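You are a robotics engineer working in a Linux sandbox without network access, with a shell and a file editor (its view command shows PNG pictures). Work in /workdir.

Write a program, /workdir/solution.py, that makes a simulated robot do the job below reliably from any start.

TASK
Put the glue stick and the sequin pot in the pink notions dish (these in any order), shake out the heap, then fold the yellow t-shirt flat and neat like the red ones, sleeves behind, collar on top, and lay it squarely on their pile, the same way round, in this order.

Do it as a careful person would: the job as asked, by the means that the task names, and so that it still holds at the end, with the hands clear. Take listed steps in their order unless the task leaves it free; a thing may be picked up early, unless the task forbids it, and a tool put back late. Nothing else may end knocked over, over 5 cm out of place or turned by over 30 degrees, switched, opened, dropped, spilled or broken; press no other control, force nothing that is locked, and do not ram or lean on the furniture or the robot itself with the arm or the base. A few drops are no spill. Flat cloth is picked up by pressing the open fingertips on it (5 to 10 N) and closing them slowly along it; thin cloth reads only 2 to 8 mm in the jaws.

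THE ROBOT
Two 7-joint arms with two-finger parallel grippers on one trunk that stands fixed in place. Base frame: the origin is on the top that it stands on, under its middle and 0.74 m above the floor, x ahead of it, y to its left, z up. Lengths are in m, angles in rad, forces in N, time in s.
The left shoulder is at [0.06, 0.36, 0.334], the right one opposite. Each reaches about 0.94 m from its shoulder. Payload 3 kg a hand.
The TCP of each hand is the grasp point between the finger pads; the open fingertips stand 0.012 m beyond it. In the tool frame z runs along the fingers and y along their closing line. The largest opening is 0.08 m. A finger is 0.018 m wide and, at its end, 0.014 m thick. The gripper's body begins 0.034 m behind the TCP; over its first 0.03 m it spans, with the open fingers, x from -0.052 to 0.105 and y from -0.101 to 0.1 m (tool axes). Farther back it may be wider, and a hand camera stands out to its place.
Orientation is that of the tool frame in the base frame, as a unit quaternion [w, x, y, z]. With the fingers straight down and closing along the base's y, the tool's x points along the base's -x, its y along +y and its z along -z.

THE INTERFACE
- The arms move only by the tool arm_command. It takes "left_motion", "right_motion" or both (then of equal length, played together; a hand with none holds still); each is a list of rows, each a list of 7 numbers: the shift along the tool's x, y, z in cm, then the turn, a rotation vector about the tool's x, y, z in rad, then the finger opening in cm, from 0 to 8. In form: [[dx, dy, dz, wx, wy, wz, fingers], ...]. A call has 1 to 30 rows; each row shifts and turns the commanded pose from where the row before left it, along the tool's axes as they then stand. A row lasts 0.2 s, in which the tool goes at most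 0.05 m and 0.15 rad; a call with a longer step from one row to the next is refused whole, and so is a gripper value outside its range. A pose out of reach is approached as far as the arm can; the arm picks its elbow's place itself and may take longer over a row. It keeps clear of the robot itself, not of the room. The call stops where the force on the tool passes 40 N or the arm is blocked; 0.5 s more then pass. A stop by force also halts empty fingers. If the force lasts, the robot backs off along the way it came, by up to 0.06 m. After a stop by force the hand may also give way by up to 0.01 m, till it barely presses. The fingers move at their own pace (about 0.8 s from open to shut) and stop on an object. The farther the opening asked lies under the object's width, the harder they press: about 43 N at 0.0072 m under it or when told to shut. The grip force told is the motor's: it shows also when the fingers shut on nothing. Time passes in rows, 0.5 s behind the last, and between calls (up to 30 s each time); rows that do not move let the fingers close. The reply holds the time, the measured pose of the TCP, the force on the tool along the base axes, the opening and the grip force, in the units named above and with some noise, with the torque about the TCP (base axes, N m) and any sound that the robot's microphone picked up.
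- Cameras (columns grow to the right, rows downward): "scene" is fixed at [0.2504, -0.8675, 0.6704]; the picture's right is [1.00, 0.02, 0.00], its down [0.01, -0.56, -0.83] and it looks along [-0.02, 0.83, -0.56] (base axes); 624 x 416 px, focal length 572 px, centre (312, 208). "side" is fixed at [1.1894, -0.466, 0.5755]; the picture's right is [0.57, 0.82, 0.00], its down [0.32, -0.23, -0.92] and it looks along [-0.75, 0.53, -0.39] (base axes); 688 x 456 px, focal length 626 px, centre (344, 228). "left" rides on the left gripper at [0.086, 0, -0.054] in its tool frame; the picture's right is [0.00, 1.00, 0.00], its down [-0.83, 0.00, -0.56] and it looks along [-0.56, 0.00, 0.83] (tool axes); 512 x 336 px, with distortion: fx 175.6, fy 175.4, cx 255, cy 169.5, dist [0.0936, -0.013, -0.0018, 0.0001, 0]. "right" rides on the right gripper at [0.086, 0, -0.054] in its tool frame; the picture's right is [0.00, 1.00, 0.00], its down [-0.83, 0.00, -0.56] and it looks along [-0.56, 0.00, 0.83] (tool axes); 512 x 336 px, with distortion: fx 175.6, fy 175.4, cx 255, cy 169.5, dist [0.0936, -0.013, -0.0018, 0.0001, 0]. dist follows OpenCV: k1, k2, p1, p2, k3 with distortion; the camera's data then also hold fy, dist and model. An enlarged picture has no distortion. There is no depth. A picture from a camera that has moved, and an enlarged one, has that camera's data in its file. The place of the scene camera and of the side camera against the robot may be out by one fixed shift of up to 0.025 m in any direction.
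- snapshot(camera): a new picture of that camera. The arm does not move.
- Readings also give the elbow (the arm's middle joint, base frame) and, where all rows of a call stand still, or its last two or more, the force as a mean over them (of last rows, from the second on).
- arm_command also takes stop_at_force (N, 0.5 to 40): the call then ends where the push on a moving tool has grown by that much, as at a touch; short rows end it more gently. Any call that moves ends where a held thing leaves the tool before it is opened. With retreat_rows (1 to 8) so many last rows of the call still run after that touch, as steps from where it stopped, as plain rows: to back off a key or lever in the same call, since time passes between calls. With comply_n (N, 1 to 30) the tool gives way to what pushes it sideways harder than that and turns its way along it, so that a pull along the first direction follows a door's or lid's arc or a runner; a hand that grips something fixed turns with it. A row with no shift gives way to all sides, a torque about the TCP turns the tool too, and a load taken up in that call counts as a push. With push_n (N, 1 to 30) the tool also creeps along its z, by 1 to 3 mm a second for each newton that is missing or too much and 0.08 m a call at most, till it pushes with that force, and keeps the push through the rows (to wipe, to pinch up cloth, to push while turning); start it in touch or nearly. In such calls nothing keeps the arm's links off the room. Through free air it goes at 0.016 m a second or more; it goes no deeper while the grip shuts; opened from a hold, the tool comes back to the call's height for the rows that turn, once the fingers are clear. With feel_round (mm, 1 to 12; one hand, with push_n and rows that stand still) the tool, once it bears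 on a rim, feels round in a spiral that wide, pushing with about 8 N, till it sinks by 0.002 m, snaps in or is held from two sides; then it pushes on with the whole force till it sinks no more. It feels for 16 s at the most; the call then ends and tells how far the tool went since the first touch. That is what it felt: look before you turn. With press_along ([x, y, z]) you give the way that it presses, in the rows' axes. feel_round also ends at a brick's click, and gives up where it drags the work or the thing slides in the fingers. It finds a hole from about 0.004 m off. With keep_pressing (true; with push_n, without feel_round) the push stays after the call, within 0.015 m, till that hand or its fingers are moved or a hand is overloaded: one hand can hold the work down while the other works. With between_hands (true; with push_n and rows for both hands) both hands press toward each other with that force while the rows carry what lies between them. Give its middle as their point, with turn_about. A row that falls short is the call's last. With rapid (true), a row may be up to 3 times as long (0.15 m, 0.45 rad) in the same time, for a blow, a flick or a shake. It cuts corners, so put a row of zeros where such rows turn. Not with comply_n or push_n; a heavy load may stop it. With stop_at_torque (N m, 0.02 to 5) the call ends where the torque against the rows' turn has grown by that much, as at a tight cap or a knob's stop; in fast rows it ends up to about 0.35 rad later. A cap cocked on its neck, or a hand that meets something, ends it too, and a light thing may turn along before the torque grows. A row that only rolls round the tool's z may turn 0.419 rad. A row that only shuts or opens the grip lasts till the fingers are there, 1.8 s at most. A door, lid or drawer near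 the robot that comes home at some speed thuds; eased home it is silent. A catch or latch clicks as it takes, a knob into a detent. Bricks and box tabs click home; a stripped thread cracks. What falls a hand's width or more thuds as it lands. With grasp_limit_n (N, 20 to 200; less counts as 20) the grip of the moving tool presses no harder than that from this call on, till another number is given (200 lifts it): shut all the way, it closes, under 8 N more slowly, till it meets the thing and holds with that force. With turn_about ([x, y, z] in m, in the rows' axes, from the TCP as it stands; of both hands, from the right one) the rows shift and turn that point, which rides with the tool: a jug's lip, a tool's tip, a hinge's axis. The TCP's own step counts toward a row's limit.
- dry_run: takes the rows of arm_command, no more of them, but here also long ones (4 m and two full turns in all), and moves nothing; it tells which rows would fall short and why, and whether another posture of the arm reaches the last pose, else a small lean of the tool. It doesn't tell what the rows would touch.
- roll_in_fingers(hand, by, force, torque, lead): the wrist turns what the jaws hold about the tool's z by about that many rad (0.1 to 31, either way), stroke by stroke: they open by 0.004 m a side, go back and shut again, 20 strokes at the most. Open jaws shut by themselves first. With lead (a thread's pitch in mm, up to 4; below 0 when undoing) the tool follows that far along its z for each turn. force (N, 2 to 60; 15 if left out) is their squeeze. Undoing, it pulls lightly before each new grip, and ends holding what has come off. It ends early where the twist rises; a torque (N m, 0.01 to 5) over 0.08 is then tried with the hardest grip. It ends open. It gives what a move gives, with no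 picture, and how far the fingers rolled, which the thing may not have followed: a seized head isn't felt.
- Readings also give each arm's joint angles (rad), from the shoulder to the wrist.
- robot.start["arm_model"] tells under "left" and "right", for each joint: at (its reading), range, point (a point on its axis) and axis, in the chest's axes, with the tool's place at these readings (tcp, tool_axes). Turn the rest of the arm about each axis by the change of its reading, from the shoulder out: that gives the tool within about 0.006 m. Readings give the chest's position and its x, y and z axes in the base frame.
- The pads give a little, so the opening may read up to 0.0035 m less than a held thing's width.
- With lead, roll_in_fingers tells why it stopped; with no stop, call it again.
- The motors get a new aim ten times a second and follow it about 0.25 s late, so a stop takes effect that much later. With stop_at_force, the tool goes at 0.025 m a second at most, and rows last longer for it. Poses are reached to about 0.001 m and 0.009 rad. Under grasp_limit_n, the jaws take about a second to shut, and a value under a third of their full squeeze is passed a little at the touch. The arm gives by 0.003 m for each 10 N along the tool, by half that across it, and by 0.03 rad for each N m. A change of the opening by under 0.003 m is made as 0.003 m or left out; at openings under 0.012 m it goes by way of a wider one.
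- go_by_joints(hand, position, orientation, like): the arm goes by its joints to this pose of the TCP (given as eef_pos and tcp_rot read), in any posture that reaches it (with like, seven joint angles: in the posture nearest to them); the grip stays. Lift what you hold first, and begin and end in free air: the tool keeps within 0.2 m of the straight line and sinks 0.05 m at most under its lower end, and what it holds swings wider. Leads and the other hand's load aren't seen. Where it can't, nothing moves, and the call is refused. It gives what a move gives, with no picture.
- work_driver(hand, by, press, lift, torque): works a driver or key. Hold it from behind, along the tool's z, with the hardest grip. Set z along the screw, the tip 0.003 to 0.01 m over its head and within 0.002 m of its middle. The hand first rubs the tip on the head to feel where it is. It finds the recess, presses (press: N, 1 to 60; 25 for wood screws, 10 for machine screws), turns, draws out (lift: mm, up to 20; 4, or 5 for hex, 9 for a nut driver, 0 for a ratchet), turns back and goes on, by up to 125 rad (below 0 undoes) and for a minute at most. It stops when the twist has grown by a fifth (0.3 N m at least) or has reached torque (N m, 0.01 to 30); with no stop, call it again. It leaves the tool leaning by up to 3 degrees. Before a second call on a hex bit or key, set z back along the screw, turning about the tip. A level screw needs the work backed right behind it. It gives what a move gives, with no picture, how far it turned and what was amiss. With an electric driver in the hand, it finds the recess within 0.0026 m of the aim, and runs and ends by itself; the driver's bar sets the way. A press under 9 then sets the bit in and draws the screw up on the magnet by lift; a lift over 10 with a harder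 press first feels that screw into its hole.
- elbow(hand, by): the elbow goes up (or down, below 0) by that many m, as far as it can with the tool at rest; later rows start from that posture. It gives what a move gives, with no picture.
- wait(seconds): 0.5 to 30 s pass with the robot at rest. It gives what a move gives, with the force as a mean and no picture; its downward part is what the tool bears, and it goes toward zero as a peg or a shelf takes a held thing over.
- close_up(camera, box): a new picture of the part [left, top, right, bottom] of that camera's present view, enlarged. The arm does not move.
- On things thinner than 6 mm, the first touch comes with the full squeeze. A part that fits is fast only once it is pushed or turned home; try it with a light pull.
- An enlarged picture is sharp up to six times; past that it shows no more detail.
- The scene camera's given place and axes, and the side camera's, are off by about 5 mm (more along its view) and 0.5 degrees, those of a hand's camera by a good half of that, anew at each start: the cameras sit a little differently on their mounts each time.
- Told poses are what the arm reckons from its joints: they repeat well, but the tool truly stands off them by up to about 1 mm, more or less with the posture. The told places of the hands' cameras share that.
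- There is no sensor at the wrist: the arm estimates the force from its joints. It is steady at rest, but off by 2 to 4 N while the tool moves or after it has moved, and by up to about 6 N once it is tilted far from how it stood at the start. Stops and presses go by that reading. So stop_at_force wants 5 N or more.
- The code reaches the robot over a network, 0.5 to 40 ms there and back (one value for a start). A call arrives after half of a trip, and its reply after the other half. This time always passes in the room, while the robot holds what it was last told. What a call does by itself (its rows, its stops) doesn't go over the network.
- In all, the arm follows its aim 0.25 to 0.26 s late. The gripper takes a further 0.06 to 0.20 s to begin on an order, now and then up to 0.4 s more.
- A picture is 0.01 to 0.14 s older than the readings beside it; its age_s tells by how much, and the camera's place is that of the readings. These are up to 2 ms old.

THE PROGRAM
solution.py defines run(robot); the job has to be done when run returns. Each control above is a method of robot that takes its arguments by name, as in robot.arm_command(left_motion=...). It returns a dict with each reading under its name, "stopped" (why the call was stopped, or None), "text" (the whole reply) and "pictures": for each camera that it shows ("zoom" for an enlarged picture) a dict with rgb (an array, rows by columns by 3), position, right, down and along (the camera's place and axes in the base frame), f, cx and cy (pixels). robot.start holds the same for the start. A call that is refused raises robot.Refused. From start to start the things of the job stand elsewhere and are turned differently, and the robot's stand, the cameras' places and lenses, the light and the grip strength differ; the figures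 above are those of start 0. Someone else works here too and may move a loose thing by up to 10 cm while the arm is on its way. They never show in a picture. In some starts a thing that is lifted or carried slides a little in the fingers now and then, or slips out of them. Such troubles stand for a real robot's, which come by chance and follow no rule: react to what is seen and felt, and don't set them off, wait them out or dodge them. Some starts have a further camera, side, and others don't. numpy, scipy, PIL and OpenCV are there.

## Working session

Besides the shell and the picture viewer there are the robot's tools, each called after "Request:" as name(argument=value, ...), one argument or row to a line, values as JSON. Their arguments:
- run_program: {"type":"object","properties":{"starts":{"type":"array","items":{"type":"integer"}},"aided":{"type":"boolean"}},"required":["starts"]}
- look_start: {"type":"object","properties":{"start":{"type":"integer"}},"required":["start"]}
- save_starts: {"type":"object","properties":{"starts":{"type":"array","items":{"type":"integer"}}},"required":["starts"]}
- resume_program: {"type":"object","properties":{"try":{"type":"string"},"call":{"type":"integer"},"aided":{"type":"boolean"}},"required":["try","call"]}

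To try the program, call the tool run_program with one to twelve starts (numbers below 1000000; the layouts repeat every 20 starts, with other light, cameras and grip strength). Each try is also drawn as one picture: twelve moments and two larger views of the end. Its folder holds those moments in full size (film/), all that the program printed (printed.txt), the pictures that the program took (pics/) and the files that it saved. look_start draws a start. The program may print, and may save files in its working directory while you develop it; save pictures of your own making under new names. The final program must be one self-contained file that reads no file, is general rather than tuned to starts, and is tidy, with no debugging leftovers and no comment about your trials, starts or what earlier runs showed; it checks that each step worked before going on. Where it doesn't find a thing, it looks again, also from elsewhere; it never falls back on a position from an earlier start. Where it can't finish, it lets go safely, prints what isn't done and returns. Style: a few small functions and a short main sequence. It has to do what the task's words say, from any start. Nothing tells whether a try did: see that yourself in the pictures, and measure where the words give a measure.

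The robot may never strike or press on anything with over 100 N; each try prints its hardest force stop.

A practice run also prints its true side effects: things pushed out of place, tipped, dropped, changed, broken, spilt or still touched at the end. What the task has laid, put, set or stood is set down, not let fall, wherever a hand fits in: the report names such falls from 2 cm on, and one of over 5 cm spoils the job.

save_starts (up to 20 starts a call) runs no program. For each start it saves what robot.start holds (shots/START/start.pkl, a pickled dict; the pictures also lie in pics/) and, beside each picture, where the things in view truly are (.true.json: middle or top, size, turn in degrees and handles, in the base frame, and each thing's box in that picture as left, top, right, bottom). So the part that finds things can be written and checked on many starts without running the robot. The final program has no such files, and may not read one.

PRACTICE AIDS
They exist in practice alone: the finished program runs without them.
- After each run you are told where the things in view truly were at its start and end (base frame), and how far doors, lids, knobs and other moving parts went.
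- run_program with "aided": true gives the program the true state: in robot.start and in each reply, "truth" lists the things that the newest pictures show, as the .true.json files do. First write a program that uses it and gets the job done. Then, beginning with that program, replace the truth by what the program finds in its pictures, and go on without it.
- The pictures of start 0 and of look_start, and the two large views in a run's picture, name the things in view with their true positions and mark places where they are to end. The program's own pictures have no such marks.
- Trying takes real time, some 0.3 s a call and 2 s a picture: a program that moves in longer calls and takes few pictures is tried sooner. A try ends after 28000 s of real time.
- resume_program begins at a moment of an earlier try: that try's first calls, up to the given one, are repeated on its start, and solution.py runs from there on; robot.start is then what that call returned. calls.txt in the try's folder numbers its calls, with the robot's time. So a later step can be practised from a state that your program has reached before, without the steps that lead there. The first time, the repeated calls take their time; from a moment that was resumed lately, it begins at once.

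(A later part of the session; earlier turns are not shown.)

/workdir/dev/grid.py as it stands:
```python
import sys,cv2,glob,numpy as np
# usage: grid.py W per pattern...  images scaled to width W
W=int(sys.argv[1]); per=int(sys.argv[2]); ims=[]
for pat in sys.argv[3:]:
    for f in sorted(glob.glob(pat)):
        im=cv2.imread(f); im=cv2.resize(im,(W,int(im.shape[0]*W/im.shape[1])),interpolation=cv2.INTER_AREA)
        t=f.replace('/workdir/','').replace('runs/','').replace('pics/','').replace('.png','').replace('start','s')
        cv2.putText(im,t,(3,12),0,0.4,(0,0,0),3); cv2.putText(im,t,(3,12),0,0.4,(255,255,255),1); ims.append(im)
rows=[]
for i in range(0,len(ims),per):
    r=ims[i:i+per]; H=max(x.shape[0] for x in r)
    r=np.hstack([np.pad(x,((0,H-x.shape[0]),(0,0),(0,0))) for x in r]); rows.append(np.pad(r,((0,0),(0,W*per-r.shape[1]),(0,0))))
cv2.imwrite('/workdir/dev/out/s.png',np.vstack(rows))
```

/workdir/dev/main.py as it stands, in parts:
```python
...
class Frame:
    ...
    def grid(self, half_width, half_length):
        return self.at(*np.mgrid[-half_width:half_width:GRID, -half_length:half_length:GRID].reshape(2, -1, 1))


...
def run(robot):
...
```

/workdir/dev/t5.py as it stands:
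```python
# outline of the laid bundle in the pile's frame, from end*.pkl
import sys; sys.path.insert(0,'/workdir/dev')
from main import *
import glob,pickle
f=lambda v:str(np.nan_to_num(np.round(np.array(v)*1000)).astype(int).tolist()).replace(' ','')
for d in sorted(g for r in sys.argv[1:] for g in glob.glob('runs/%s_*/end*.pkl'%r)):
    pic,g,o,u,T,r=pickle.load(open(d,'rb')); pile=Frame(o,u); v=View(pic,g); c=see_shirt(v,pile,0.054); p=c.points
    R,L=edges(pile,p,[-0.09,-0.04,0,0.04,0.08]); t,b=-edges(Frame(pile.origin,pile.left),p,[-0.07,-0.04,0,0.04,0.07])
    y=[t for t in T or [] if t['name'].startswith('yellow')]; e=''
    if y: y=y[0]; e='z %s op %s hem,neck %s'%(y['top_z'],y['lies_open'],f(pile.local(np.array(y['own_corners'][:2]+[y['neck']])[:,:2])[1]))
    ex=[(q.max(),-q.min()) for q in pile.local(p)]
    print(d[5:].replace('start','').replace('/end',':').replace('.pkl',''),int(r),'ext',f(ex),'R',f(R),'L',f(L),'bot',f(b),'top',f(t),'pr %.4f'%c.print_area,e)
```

View /workdir/dev/out/s.png

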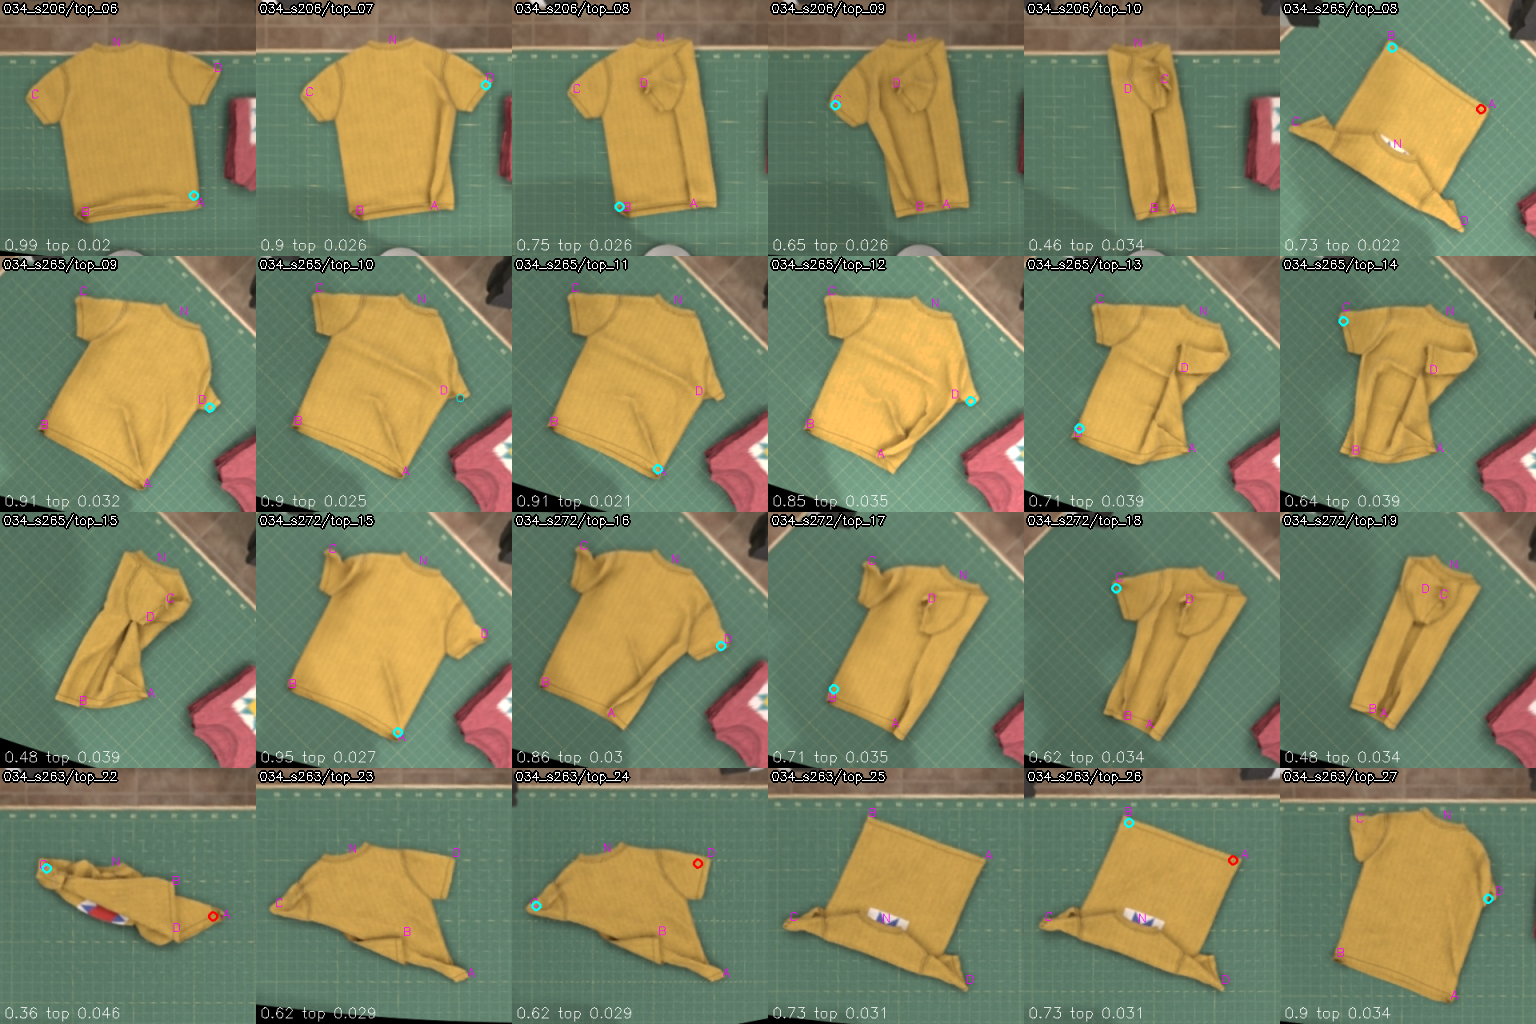

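```bash
cd /workdir && python3 dev/t5.py 034 | cut -c1-200; python3 - <<'E'
import subprocess
ss=[243,257,261,266,267,270,273,278]
pats=[]
for s in ss: pats+=[f'runs/034_start{s}/end1_a.png',f'runs/034_start{s}/end2_a.png',f'runs/034_start{s}/end2_scene.png']
subprocess.run(['python3','dev/grid.py','256','6']+pats)
E
```

```text
034_243:1 1 ext [[99,94],[122,116]] R [-87,-91,-92,-93,-85] L [95,94,96,98,98] bot [-113,-115,-115,-114,-112] top [114,121,115,107,104] pr 0.0063 z 0.082 op 0.31 hem,neck [53,58,121]
034_243:2 1 ext [[103,94],[121,115]] R [-87,-91,-92,-94,-87] L [92,93,97,100,102] bot [-114,-114,-115,-113,-111] top [107,121,114,117,104] pr 0.0063 z 0.072 op 0.31 hem,neck [53,59,122]
034_257:1 1 ext [[102,106],[134,118]] R [-93,-101,-105,-106,-90] L [94,98,99,101,102] bot [-118,-116,-116,-116,-112] top [124,132,124,120,108] pr 0.0059 z 0.082 op 0.32 hem,neck [55,44,124]
034_257:2 0 ext [[107,108],[137,118]] R [-93,-102,-105,-108,-90] L [96,98,102,105,107] bot [-117,-118,-118,-117,-113] top [124,137,122,127,113] pr 0.0055 z 0.074 op 0.34 hem,neck [57,45,127]
034_261:1 1 ext [[90,104],[121,111]] R [-96,-98,-101,-104,-87] L [90,90,90,88,86] bot [-110,-110,-111,-110,-109] top [118,113,112,105,97] pr 0.0060 z 0.077 op 0.28 hem,neck [64,72,114]
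034_261:2 1 ext [[93,103],[121,112]] R [-93,-96,-101,-103,-91] L [91,92,91,92,91] bot [-110,-111,-112,-110,-109] top [117,118,114,117,97] pr 0.0060 z 0.071 op 0.3 hem,neck [65,72,117]
034_266:1 0 ext [[109,97],[130,111]] R [-58,-71,-81,-88,-94] L [109,104,101,99,98] bot [-68,-111,-106,-104,-103] top [117,115,115,127,120] pr 0.0062 z 0.082 op 0.29 hem,neck [72,59,115]
034_266:2 0 ext [[109,99],[125,111]] R [-57,-73,-81,-90,-96] L [109,106,103,100,100] bot [-67,-111,-111,-106,-103] top [121,117,112,124,119] pr 0.0061 z 0.071 op 0.3 hem,neck [73,59,117]
034_267:1 1 ext [[97,92],[128,121]] R [-80,-84,-87,-87,-89] L [94,93,94,95,86] bot [-120,-120,-118,-117,-116] top [118,122,115,125,118] pr 0.0064 z 0.077 op 0.29 hem,neck [64,55,120]
034_267:2 1 ext [[99,97],[127,119]] R [-79,-84,-87,-91,-96] L [96,94,96,98,92] bot [-119,-118,-118,-117,-116] top [118,120,112,127,118] pr 0.0063 z 0.071 op 0.3 hem,neck [62,56,118]
034_270:1 0 ext [[99,92],[136,104]] R [-87,-86,-87,-91,-89] L [96,98,98,98,94] bot [-103,-103,-102,-100,-100] top [126,120,115,133,127] pr 0.0061 z 0.075 op 0.29 hem,neck [67,68,120]
034_270:2 1 ext [[100,94],[127,107]] R [-85,-86,-89,-92,-93] L [94,98,98,99,99] bot [-102,-105,-107,-105,-103] top [124,118,111,126,124] pr 0.0062 z 0.07 op 0.3 hem,neck [68,68,116]
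034_273:1 1 ext [[106,94],[114,111]] R [-79,-83,-85,-87,-93] L [106,100,98,96,90] bot [-110,3,2,6,-107] top [104,113,98,108,105] pr 0.0000 z 0.08 op 0.27 hem,neck [65,75,101]
034_273:2 1 ext [[105,99],[112,113]] R [-74,-84,-88,-94,-98] L [105,100,97,98,89] bot [-112,7,8,10,-109] top [103,106,102,112,105] pr 0.0000 z 0.073 op 0.28 hem,neck [66,73,105]
034_278:1 0 ext [[104,95],[100,128]] R [-86,-82,-81,-93,20] L [104,102,100,96,95] bot [-115,-119,-125,-127,-124] top [68,69,64,93,99] pr 0.0048 z 0.122 op 0.25 hem,neck [24,23,21]
034_278:2 1 ext [[109,96],[120,128]] R [-81,-83,-84,-94,-84] L [106,106,101,99,93] bot [-117,-122,-126,-126,-124] top [107,120,106,94,107] pr 0.0059 z 0.088 op 0.29 hem,neck [25,24,104]
```

View /workdir/dev/out/s.png

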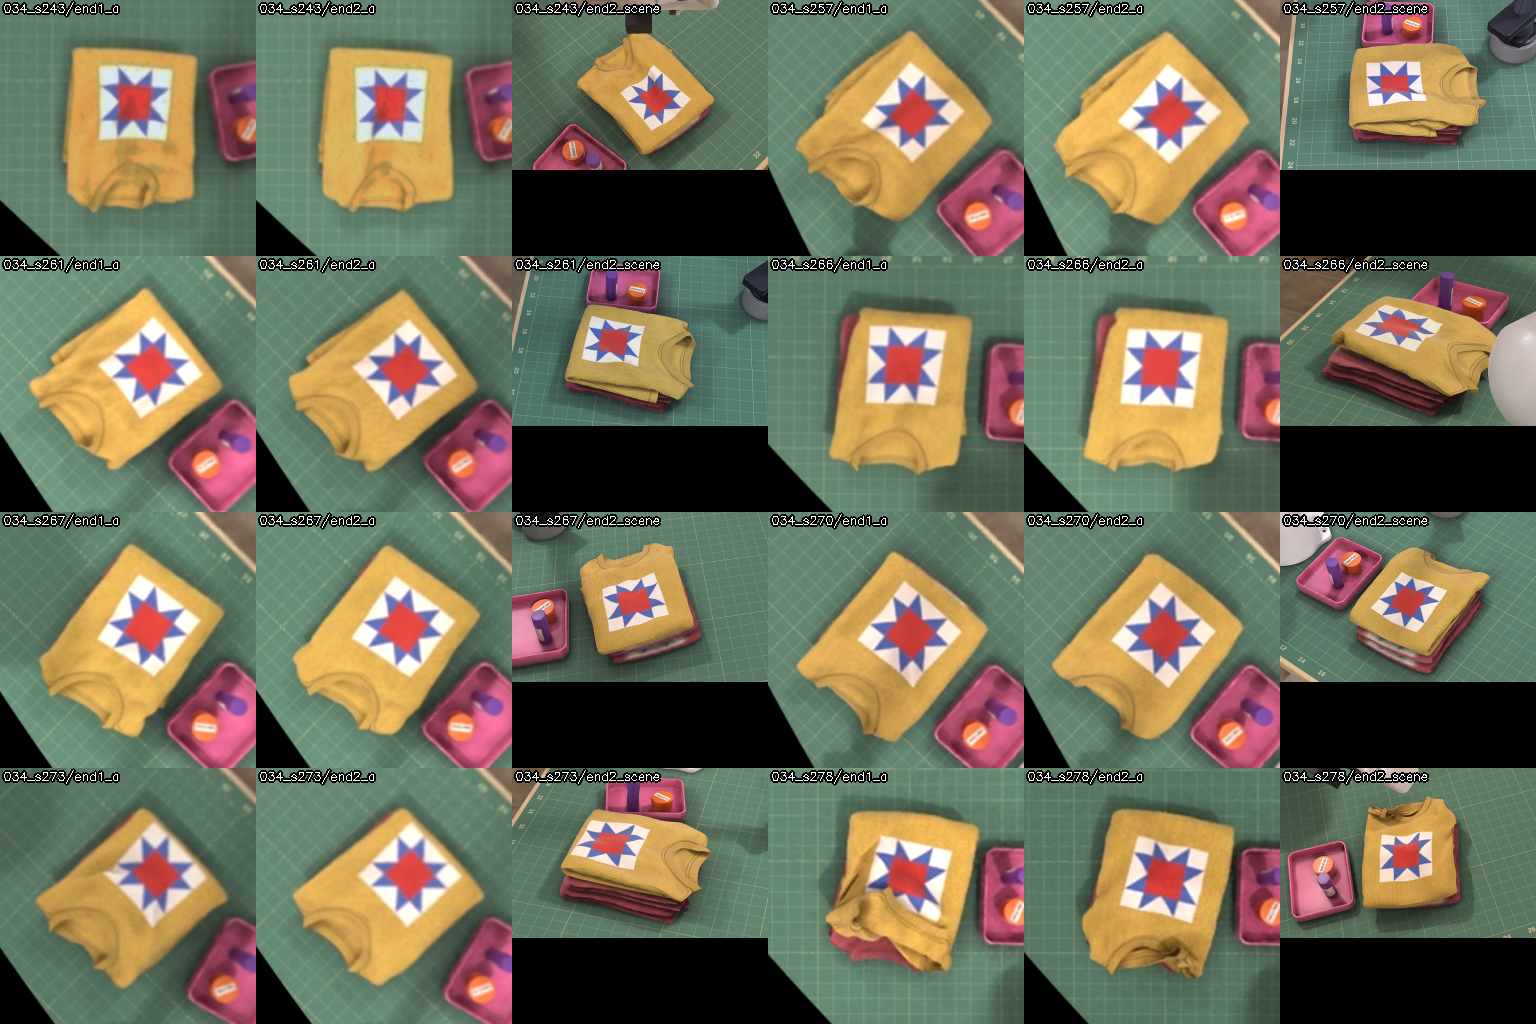

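```bash
cd /workdir && grep -A42 "take_by_shoulders at" runs/034_start278/log.txt | cut -c1-250; grep -A18 "take_by_shoulders at" runs/034_start266/log.txt | cut -c1-250; ls runs/034_start278 | tr '\n' ' '; python3 dev/grid.py 320 5 'runs/034_start278/top_0[89].png' 'runs/034_start278/top_1[0-1].png' 'runs/034_start278/end1_s*.png' 'runs/034_start266/top_0[5-9].png' 'runs/034_start266/top_1[0-2].png'
```

```text
> take_by_shoulders at #172 ( pts)
> draw_nearer at #172 ( pts 0.100)
   #173 n13 t319 l [0.562, 0.293, 0.018] g39.6 F[0, 1, 4] q[0.3, 0.5, -0.2, 2.3, 0.3, 0.3, 0.1]
   #174 n1 t320 l [0.562, 0.293, 0.017] g39.6 F[2, 1, 3] q[0.3, 0.5, -0.2, 2.3, 0.3, 0.3, 0.1]
   #175 n1 t320 l [0.562, 0.293, 0.016] g39.6 F[2, -1, 5] q[0.3, 0.5, -0.2, 2.3, 0.3, 0.3, 0.1]
  pressed l lean 0.00 dz -1.3 F 5
   #176 n1 t322 l [0.563, 0.294, 0.016] g4.2 F[1, -1, 4] q[0.3, 0.5, -0.2, 2.3, 0.3, 0.3, 0.1]
  pinch True [4.2]
   #177 n7 t324 l [0.576, 0.195, 0.028] g4.2 F[2, 0, 0] q[0.5, 0.6, -0.2, 2.2, 0.2, 0.4, 0.3]
   #178 n1 t325 l [0.577, 0.194, 0.028] g49.9 F[2, 0, 0] q[0.5, 0.6, -0.2, 2.2, 0.2, 0.4, 0.3]
   #179 n3 t326 l [0.578, 0.18, 0.118] g49.9 F[2, -1, 2] q[0.6, 0.4, -0.2, 2.2, 0.1, 0.6, 0.4]
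< draw_nearer None
   #180 n10 t329 l [0.408, 0.356, 0.469] g80.1 F[0, -1, 0] q[0.5, -0.5, -0.4, 2.1, -0.1, 1.8, 0.2]
look 13 at #181 print 0.0000
< is_strip True
   #182 n20 t335 l [0.648, 0.331, 0.02] g49.9 F[2, -1, 2] q[0.4, 0.7, -0.4, 1.9, 0.9, 0.8, -2.4] r [0.626, 0.182, 0.018] g50.2 F[1, -1, 3] q[0.7, 1.2, 0.1, 0.9, -0.2, 1.0, -0.6]
   #183 n1 t336 l [0.648, 0.331, 0.018] g49.9 F[2, -2, 3] q[0.4, 0.7, -0.4, 1.9, 0.9, 0.8, -2.4] r [0.626, 0.182, 0.017] g50.2 F[1, -1, 4] q[0.7, 1.2, 0.1, 0.9, -0.2, 1.0, -0.6]
   #184 n1 t336 l [0.648, 0.33, 0.018] g49.7 F[3, 0, 4] q[0.4, 0.7, -0.4, 1.9, 0.9, 0.8, -2.4] r [0.626, 0.183, 0.017] g50.2 F[1, -1, 6] q[0.7, 1.3, 0.1, 0.9, -0.2, 1.0, -0.6]
   #185 n1 t337 l [0.648, 0.33, 0.018] g49.9 F[1, 1, 7] q[0.3, 0.7, -0.3, 1.9, 0.8, 0.7, -2.3] r [0.626, 0.182, 0.017] g50.2 F[1, 0, 6] q[0.7, 1.2, 0.1, 0.9, -0.2, 1.0, -0.6]
  pressed l lean 0.30 dz -1.5 F 7 r lean 0.01 dz -0.5 F 6
   #186 n1 t339 l [0.647, 0.33, 0.016] g0.0 F[1, 0, 2] q[0.3, 0.7, -0.3, 1.9, 0.8, 0.7, -2.3] r [0.628, 0.182, 0.017] g6.2 F[5, 1, 5] q[0.7, 1.2, 0.1, 0.9, -0.2, 1.0, -0.6]
   #187 n1 t340 l [0.647, 0.33, 0.019] g0.0 F[1, 1, 1] q[0.3, 0.7, -0.3, 1.9, 0.8, 0.7, -2.3] r [0.628, 0.182, 0.019] g5.9 F[5, 1, 1] q[0.7, 1.2, 0.1, 0.9, -0.2, 1.0, -0.6]
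   #188 n1 t342 l [0.647, 0.33, 0.019] g49.7 F[1, 0, 1] q[0.3, 0.7, -0.3, 1.9, 0.8, 0.7, -2.3] r [0.626, 0.182, 0.018] g50.2 F[3, 0, 1] q[0.7, 1.2, 0.1, 0.9, -0.2, 1.0, -0.6]
   #189 n3 t343 l [0.648, 0.33, 0.109] g49.9 F[-1, 1, 0] q[0.3, 0.5, -0.4, 2.0, 0.7, 0.8, -2.2] r [0.625, 0.183, 0.108] g50.4 F[1, -2, 0] q[0.7, 1.1, 0.2, 1.0, -0.2, 1.1, -0.6]
  pinch False [49.9, 50.4]
   #190 n19 t347 r [0.363, -0.499, 0.423] g80.1 F[0, 0, -1] q[0.0, -0.8, -0.3, 2.5, -0.2, 1.4, -0.5]
   #191 n14 t351 l [0.438, 0.29, 0.471] g79.9 F[1, 0, 3] q[0.5, -0.4, -0.3, 2.0, -0.1, 1.8, 0.1]
look 14 at #192 print 0.0000
< is_strip True
   #193 n20 t356 l [0.644, 0.319, 0.018] g49.9 F[0, 0, 3] q[-0.1, 0.7, 0.1, 2.0, 0.4, 0.6, -2.1] r [0.625, 0.189, 0.017] g50.2 F[0, -2, 4] q[0.7, 1.3, 0.1, 0.9, -0.1, 1.0, -0.6]
   #194 n1 t357 l [0.644, 0.32, 0.018] g49.9 F[-1, 0, 5] q[-0.1, 0.7, 0.1, 2.0, 0.4, 0.6, -2.1] r [0.625, 0.189, 0.017] g50.2 F[0, -2, 4] q[0.7, 1.3, 0.1, 0.9, -0.1, 1.0, -0.6]
   #195 n1 t358 l [0.644, 0.319, 0.018] g49.9 F[-1, 1, 6] q[-0.1, 0.7, 0.1, 2.0, 0.4, 0.6, -2.1] r [0.625, 0.189, 0.017] g50.2 F[0, -3, 6] q[0.7, 1.3, 0.1, 0.9, -0.1, 1.0, -0.6]
  pressed l lean 0.30 dz -1.6 F 6 r lean 0.03 dz -1.0 F 6
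   #196 n1 t363 l [0.644, 0.319, 0.017] g2.0 F[-2, -1, 4] q[-0.1, 0.7, 0.1, 2.0, 0.4, 0.6, -2.1] r [0.628, 0.189, 0.018] g6.2 F[4, -1, 5] q[0.7, 1.3, 0.1, 0.9, -0.1, 1.0, -0.6]
  pinch True [2.0, 6.2]
< take_by_shoulders F(0.276,0.319,-10)
> lay_on_pile at #196 ()
   #197 n30 t370 l [0.307, 0.09, 0.512] g2.0 F[3, 1, 0] q[-0.1, -0.8, 0.5, 2.3, 0.7, 1.6, -1.5] r [0.282, -0.045, 0.51] g5.1 F[1, -2, 0] q[0.8, -0.5, 0.1, 2.1, 0.1, 1.5, -0.5]
   #198 n2 t371 l [0.307, 0.09, 0.512] g2.0 F[2, 1, 0] q[-0.1, -0.8, 0.5, 2.3, 0.7, 1.6, -1.5] r [0.282, -0.045, 0.51] g5.1 F[1, -2, 0] q[0.8, -0.5, 0.1, 2.1, 0.1, 1.5, -0.5]
   #199 n25 t379 l [0.334, 0.083, 0.108] g2.0 F[1, 0, 3] q[2.2, -0.7, -1.8, 2.7, -1.9, 0.4, 0.4] r [0.311, -0.055, 0.108] g5.1 F[2, 0, 1] q[0.7, 0.0, 0.1, 2.7, -0.9, 0.3, 0.3]
   #200 n1 t380 l [0.334, 0.083, 0.107] g39.8 F[1, 0, 4] q[2.2, -0.7, -1.8, 2.7, -2.0, 0.4, 0.4] r [0.311, -0.054, 0.107] g40.0 F[2, 0, 1] q[0.7, 0.0, 0.1, 2.7, -0.9, 0.3, 0.3]
   #201 n1 t381 l [0.317, 0.087, 0.107] g39.8 F[2, 0, 2] q[2.2, -0.7, -1.8, 2.8, -1.9, 0.4, 0.3] r [0.292, -0.051, 0.107] g40.0 F[2, 0, 1] q[0.7, 0.0, 0.1, 2.8, -0.8, 0.3, 0.3]
   #202 n8 t383 l [0.436, 0.125, 0.302] g39.8 F[-1, 0, 0] q[1.8, -1.0, -1.2, 2.5, -0.8, 1.1, -0.7] r [0.39, -0.129, 0.302] g40.0 F[1, -1, 1] q[0.7, -0.4, -0.1, 2.6, -0.0, 1.0, -0.8]
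> take_by_shoulders at #168 ( pts)
   #169 n22 t317 l [0.594, 0.431, 0.02] g49.8 F[2, 3, 1] q[0.2, 0.6, -0.4, 2.1, 0.9, 0.7, -2.4] r [0.61, 0.282, 0.023] g49.9 F[0, 1, 0] q[0.8, 1.3, 0.1, 0.8, 0.3, 0.6, -0.9]
   #170 n1 t318 l [0.594, 0.431, 0.019] g49.8 F[1, 2, 2] q[0.2, 0.6, -0.4, 2.1, 0.9, 0.7, -2.4] r [0.61, 0.282, 0.021] g49.9 F[0, 0, 2] q[0.8, 1.3, 0.1, 0.8, 0.3, 0.6, -0.9]
   #171 n1 t318 l [0.595, 0.431, 0.018] g49.6 F[1, 3, 5] q[0.2, 0.6, -0.4, 2.1, 0.9, 0.7, -2.4] r [0.61, 0.282, 0.02] g49.9 F[0, 0, 1] q[0.8, 1.3, 0.1, 0.8, 0.3, 0.6, -0.9]
   #172 n1 t319 l [0.595, 0.431, 0.018] g49.9 F[0, 4, 6] q[0.2, 0.6, -0.4, 2.1, 0.9, 0.7, -2.4] r [0.61, 0.284, 0.019] g49.9 F[1, 0, 3] q[0.8, 1.4, 0.1, 0.8, 0.3, 0.7, -0.9]
   #173 n1 t320 l [0.595, 0.431, 0.018] g49.9 F[-1, 4, 7] q[0.2, 0.6, -0.4, 2.1, 0.9, 0.7, -2.4] r [0.61, 0.284, 0.019] g49.9 F[2, 0, 4] q[0.8, 1.4, 0.1, 0.8, 0.3, 0.7, -0.9]
  pressed l lean 0.30 dz -1.4 F 7 r lean 0.47 dz -0.9 F 4
   #174 n1 t322 l [0.595, 0.43, 0.018] g4.3 F[-1, 1, 6] q[0.2, 0.6, -0.4, 2.1, 0.9, 0.7, -2.4] r [0.61, 0.285, 0.019] g4.0 F[0, 0, 6] q[0.8, 1.4, 0.1, 0.8, 0.3, 0.7, -0.9]
  pinch True [4.3, 4.0]
< take_by_shoulders F(0.205,0.326,4)
> lay_on_pile at #174 ()
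   #175 n30 t329 l [0.298, 0.089, 0.51] g4.0 F[-3, -3, 1] q[0.5, -0.8, 0.2, 2.3, 0.4, 1.4, -1.0] r [0.296, -0.065, 0.509] g4.0 F[0, 4, 0] q[1.1, -0.6, -0.2, 2.2, -0.1, 1.5, -0.6]
   #176 n3 t330 l [0.298, 0.089, 0.509] g4.0 F[-3, -2, 1] q[0.5, -0.8, 0.2, 2.3, 0.4, 1.4, -1.0] r [0.296, -0.064, 0.509] g4.0 F[0, 4, 0] q[1.1, -0.6, -0.2, 2.2, -0.1, 1.5, -0.6]
   #177 n24 t336 l [0.327, 0.089, 0.107] g4.0 F[-1, -3, 1] q[1.3, 0.1, -0.3, 2.6, 2.7, -0.0, -3.3] r [0.326, -0.067, 0.108] g4.0 F[0, 3, 0] q[1.0, 0.1, -0.3, 2.8, -1.0, 0.2, 0.2]
   #178 n1 t337 l [0.329, 0.09, 0.107] g40.0 F[-1, 0, 1] q[1.3, 0.1, -0.4, 2.6, 2.7, -0.0, -3.4] r [0.326, -0.068, 0.107] g40.0 F[2, 2, 0] q[1.0, 0.1, -0.3, 2.8, -1.0, 0.2, 0.2]
   #179 n2 t338 l [0.307, 0.089, 0.107] g40.0 F[-2, 2, 1] q[1.1, 0.1, -0.1, 2.6, 2.5, -0.0, -3.1] r [0.307, -0.064, 0.107] g40.0 F[1, 0, 0] q[1.0, 0.0, -0.2, 2.8, -0.9, 0.2, 0.1]
   #180 n8 t340 l [0.417, 0.15, 0.302] g40.0 F[-2, 0, 0] q[0.3, -0.4, 0.2, 2.6, 0.5, 0.9, -1.4] r [0.418, -0.125, 0.303] g40.0 F[1, 1, 1] q[1.0, -0.4, -0.4, 2.5, -0.2, 1.0, -0.9]
< lay_on_pile True
   #181 n10 t343 r [0.359, -0.5, 0.42] g80.0 F[2, 0, 0] q[0.3, -0.9, -0.5, 2.5, -0.4, 1.5, -0.3]
calls.txt end1.pkl end1_a.png end1_scene.png end1_side.png end2.pkl end2_a.png end2_scene.png end2_side.png film film.png log.txt pics printed.txt pts_01.pkl pts_02.pkl pts_03.pkl pts_04.pkl pts_05.pkl pts_06.pkl pts_07.pkl pts_08.pkl pts_09.pkl pts_10.pkl pts_11.pkl pts_12.pkl pts_13.pkl pts_14.pkl pts_15.pkl pts_16.pkl solution.py top_01.png top_02.png top_03.png top_04.png top_05.png top_06.png top_07.png top_08.png top_09.png top_10.png top_11.png top_12.png top_13.png top_14.png top_15.png top_16.png 
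```

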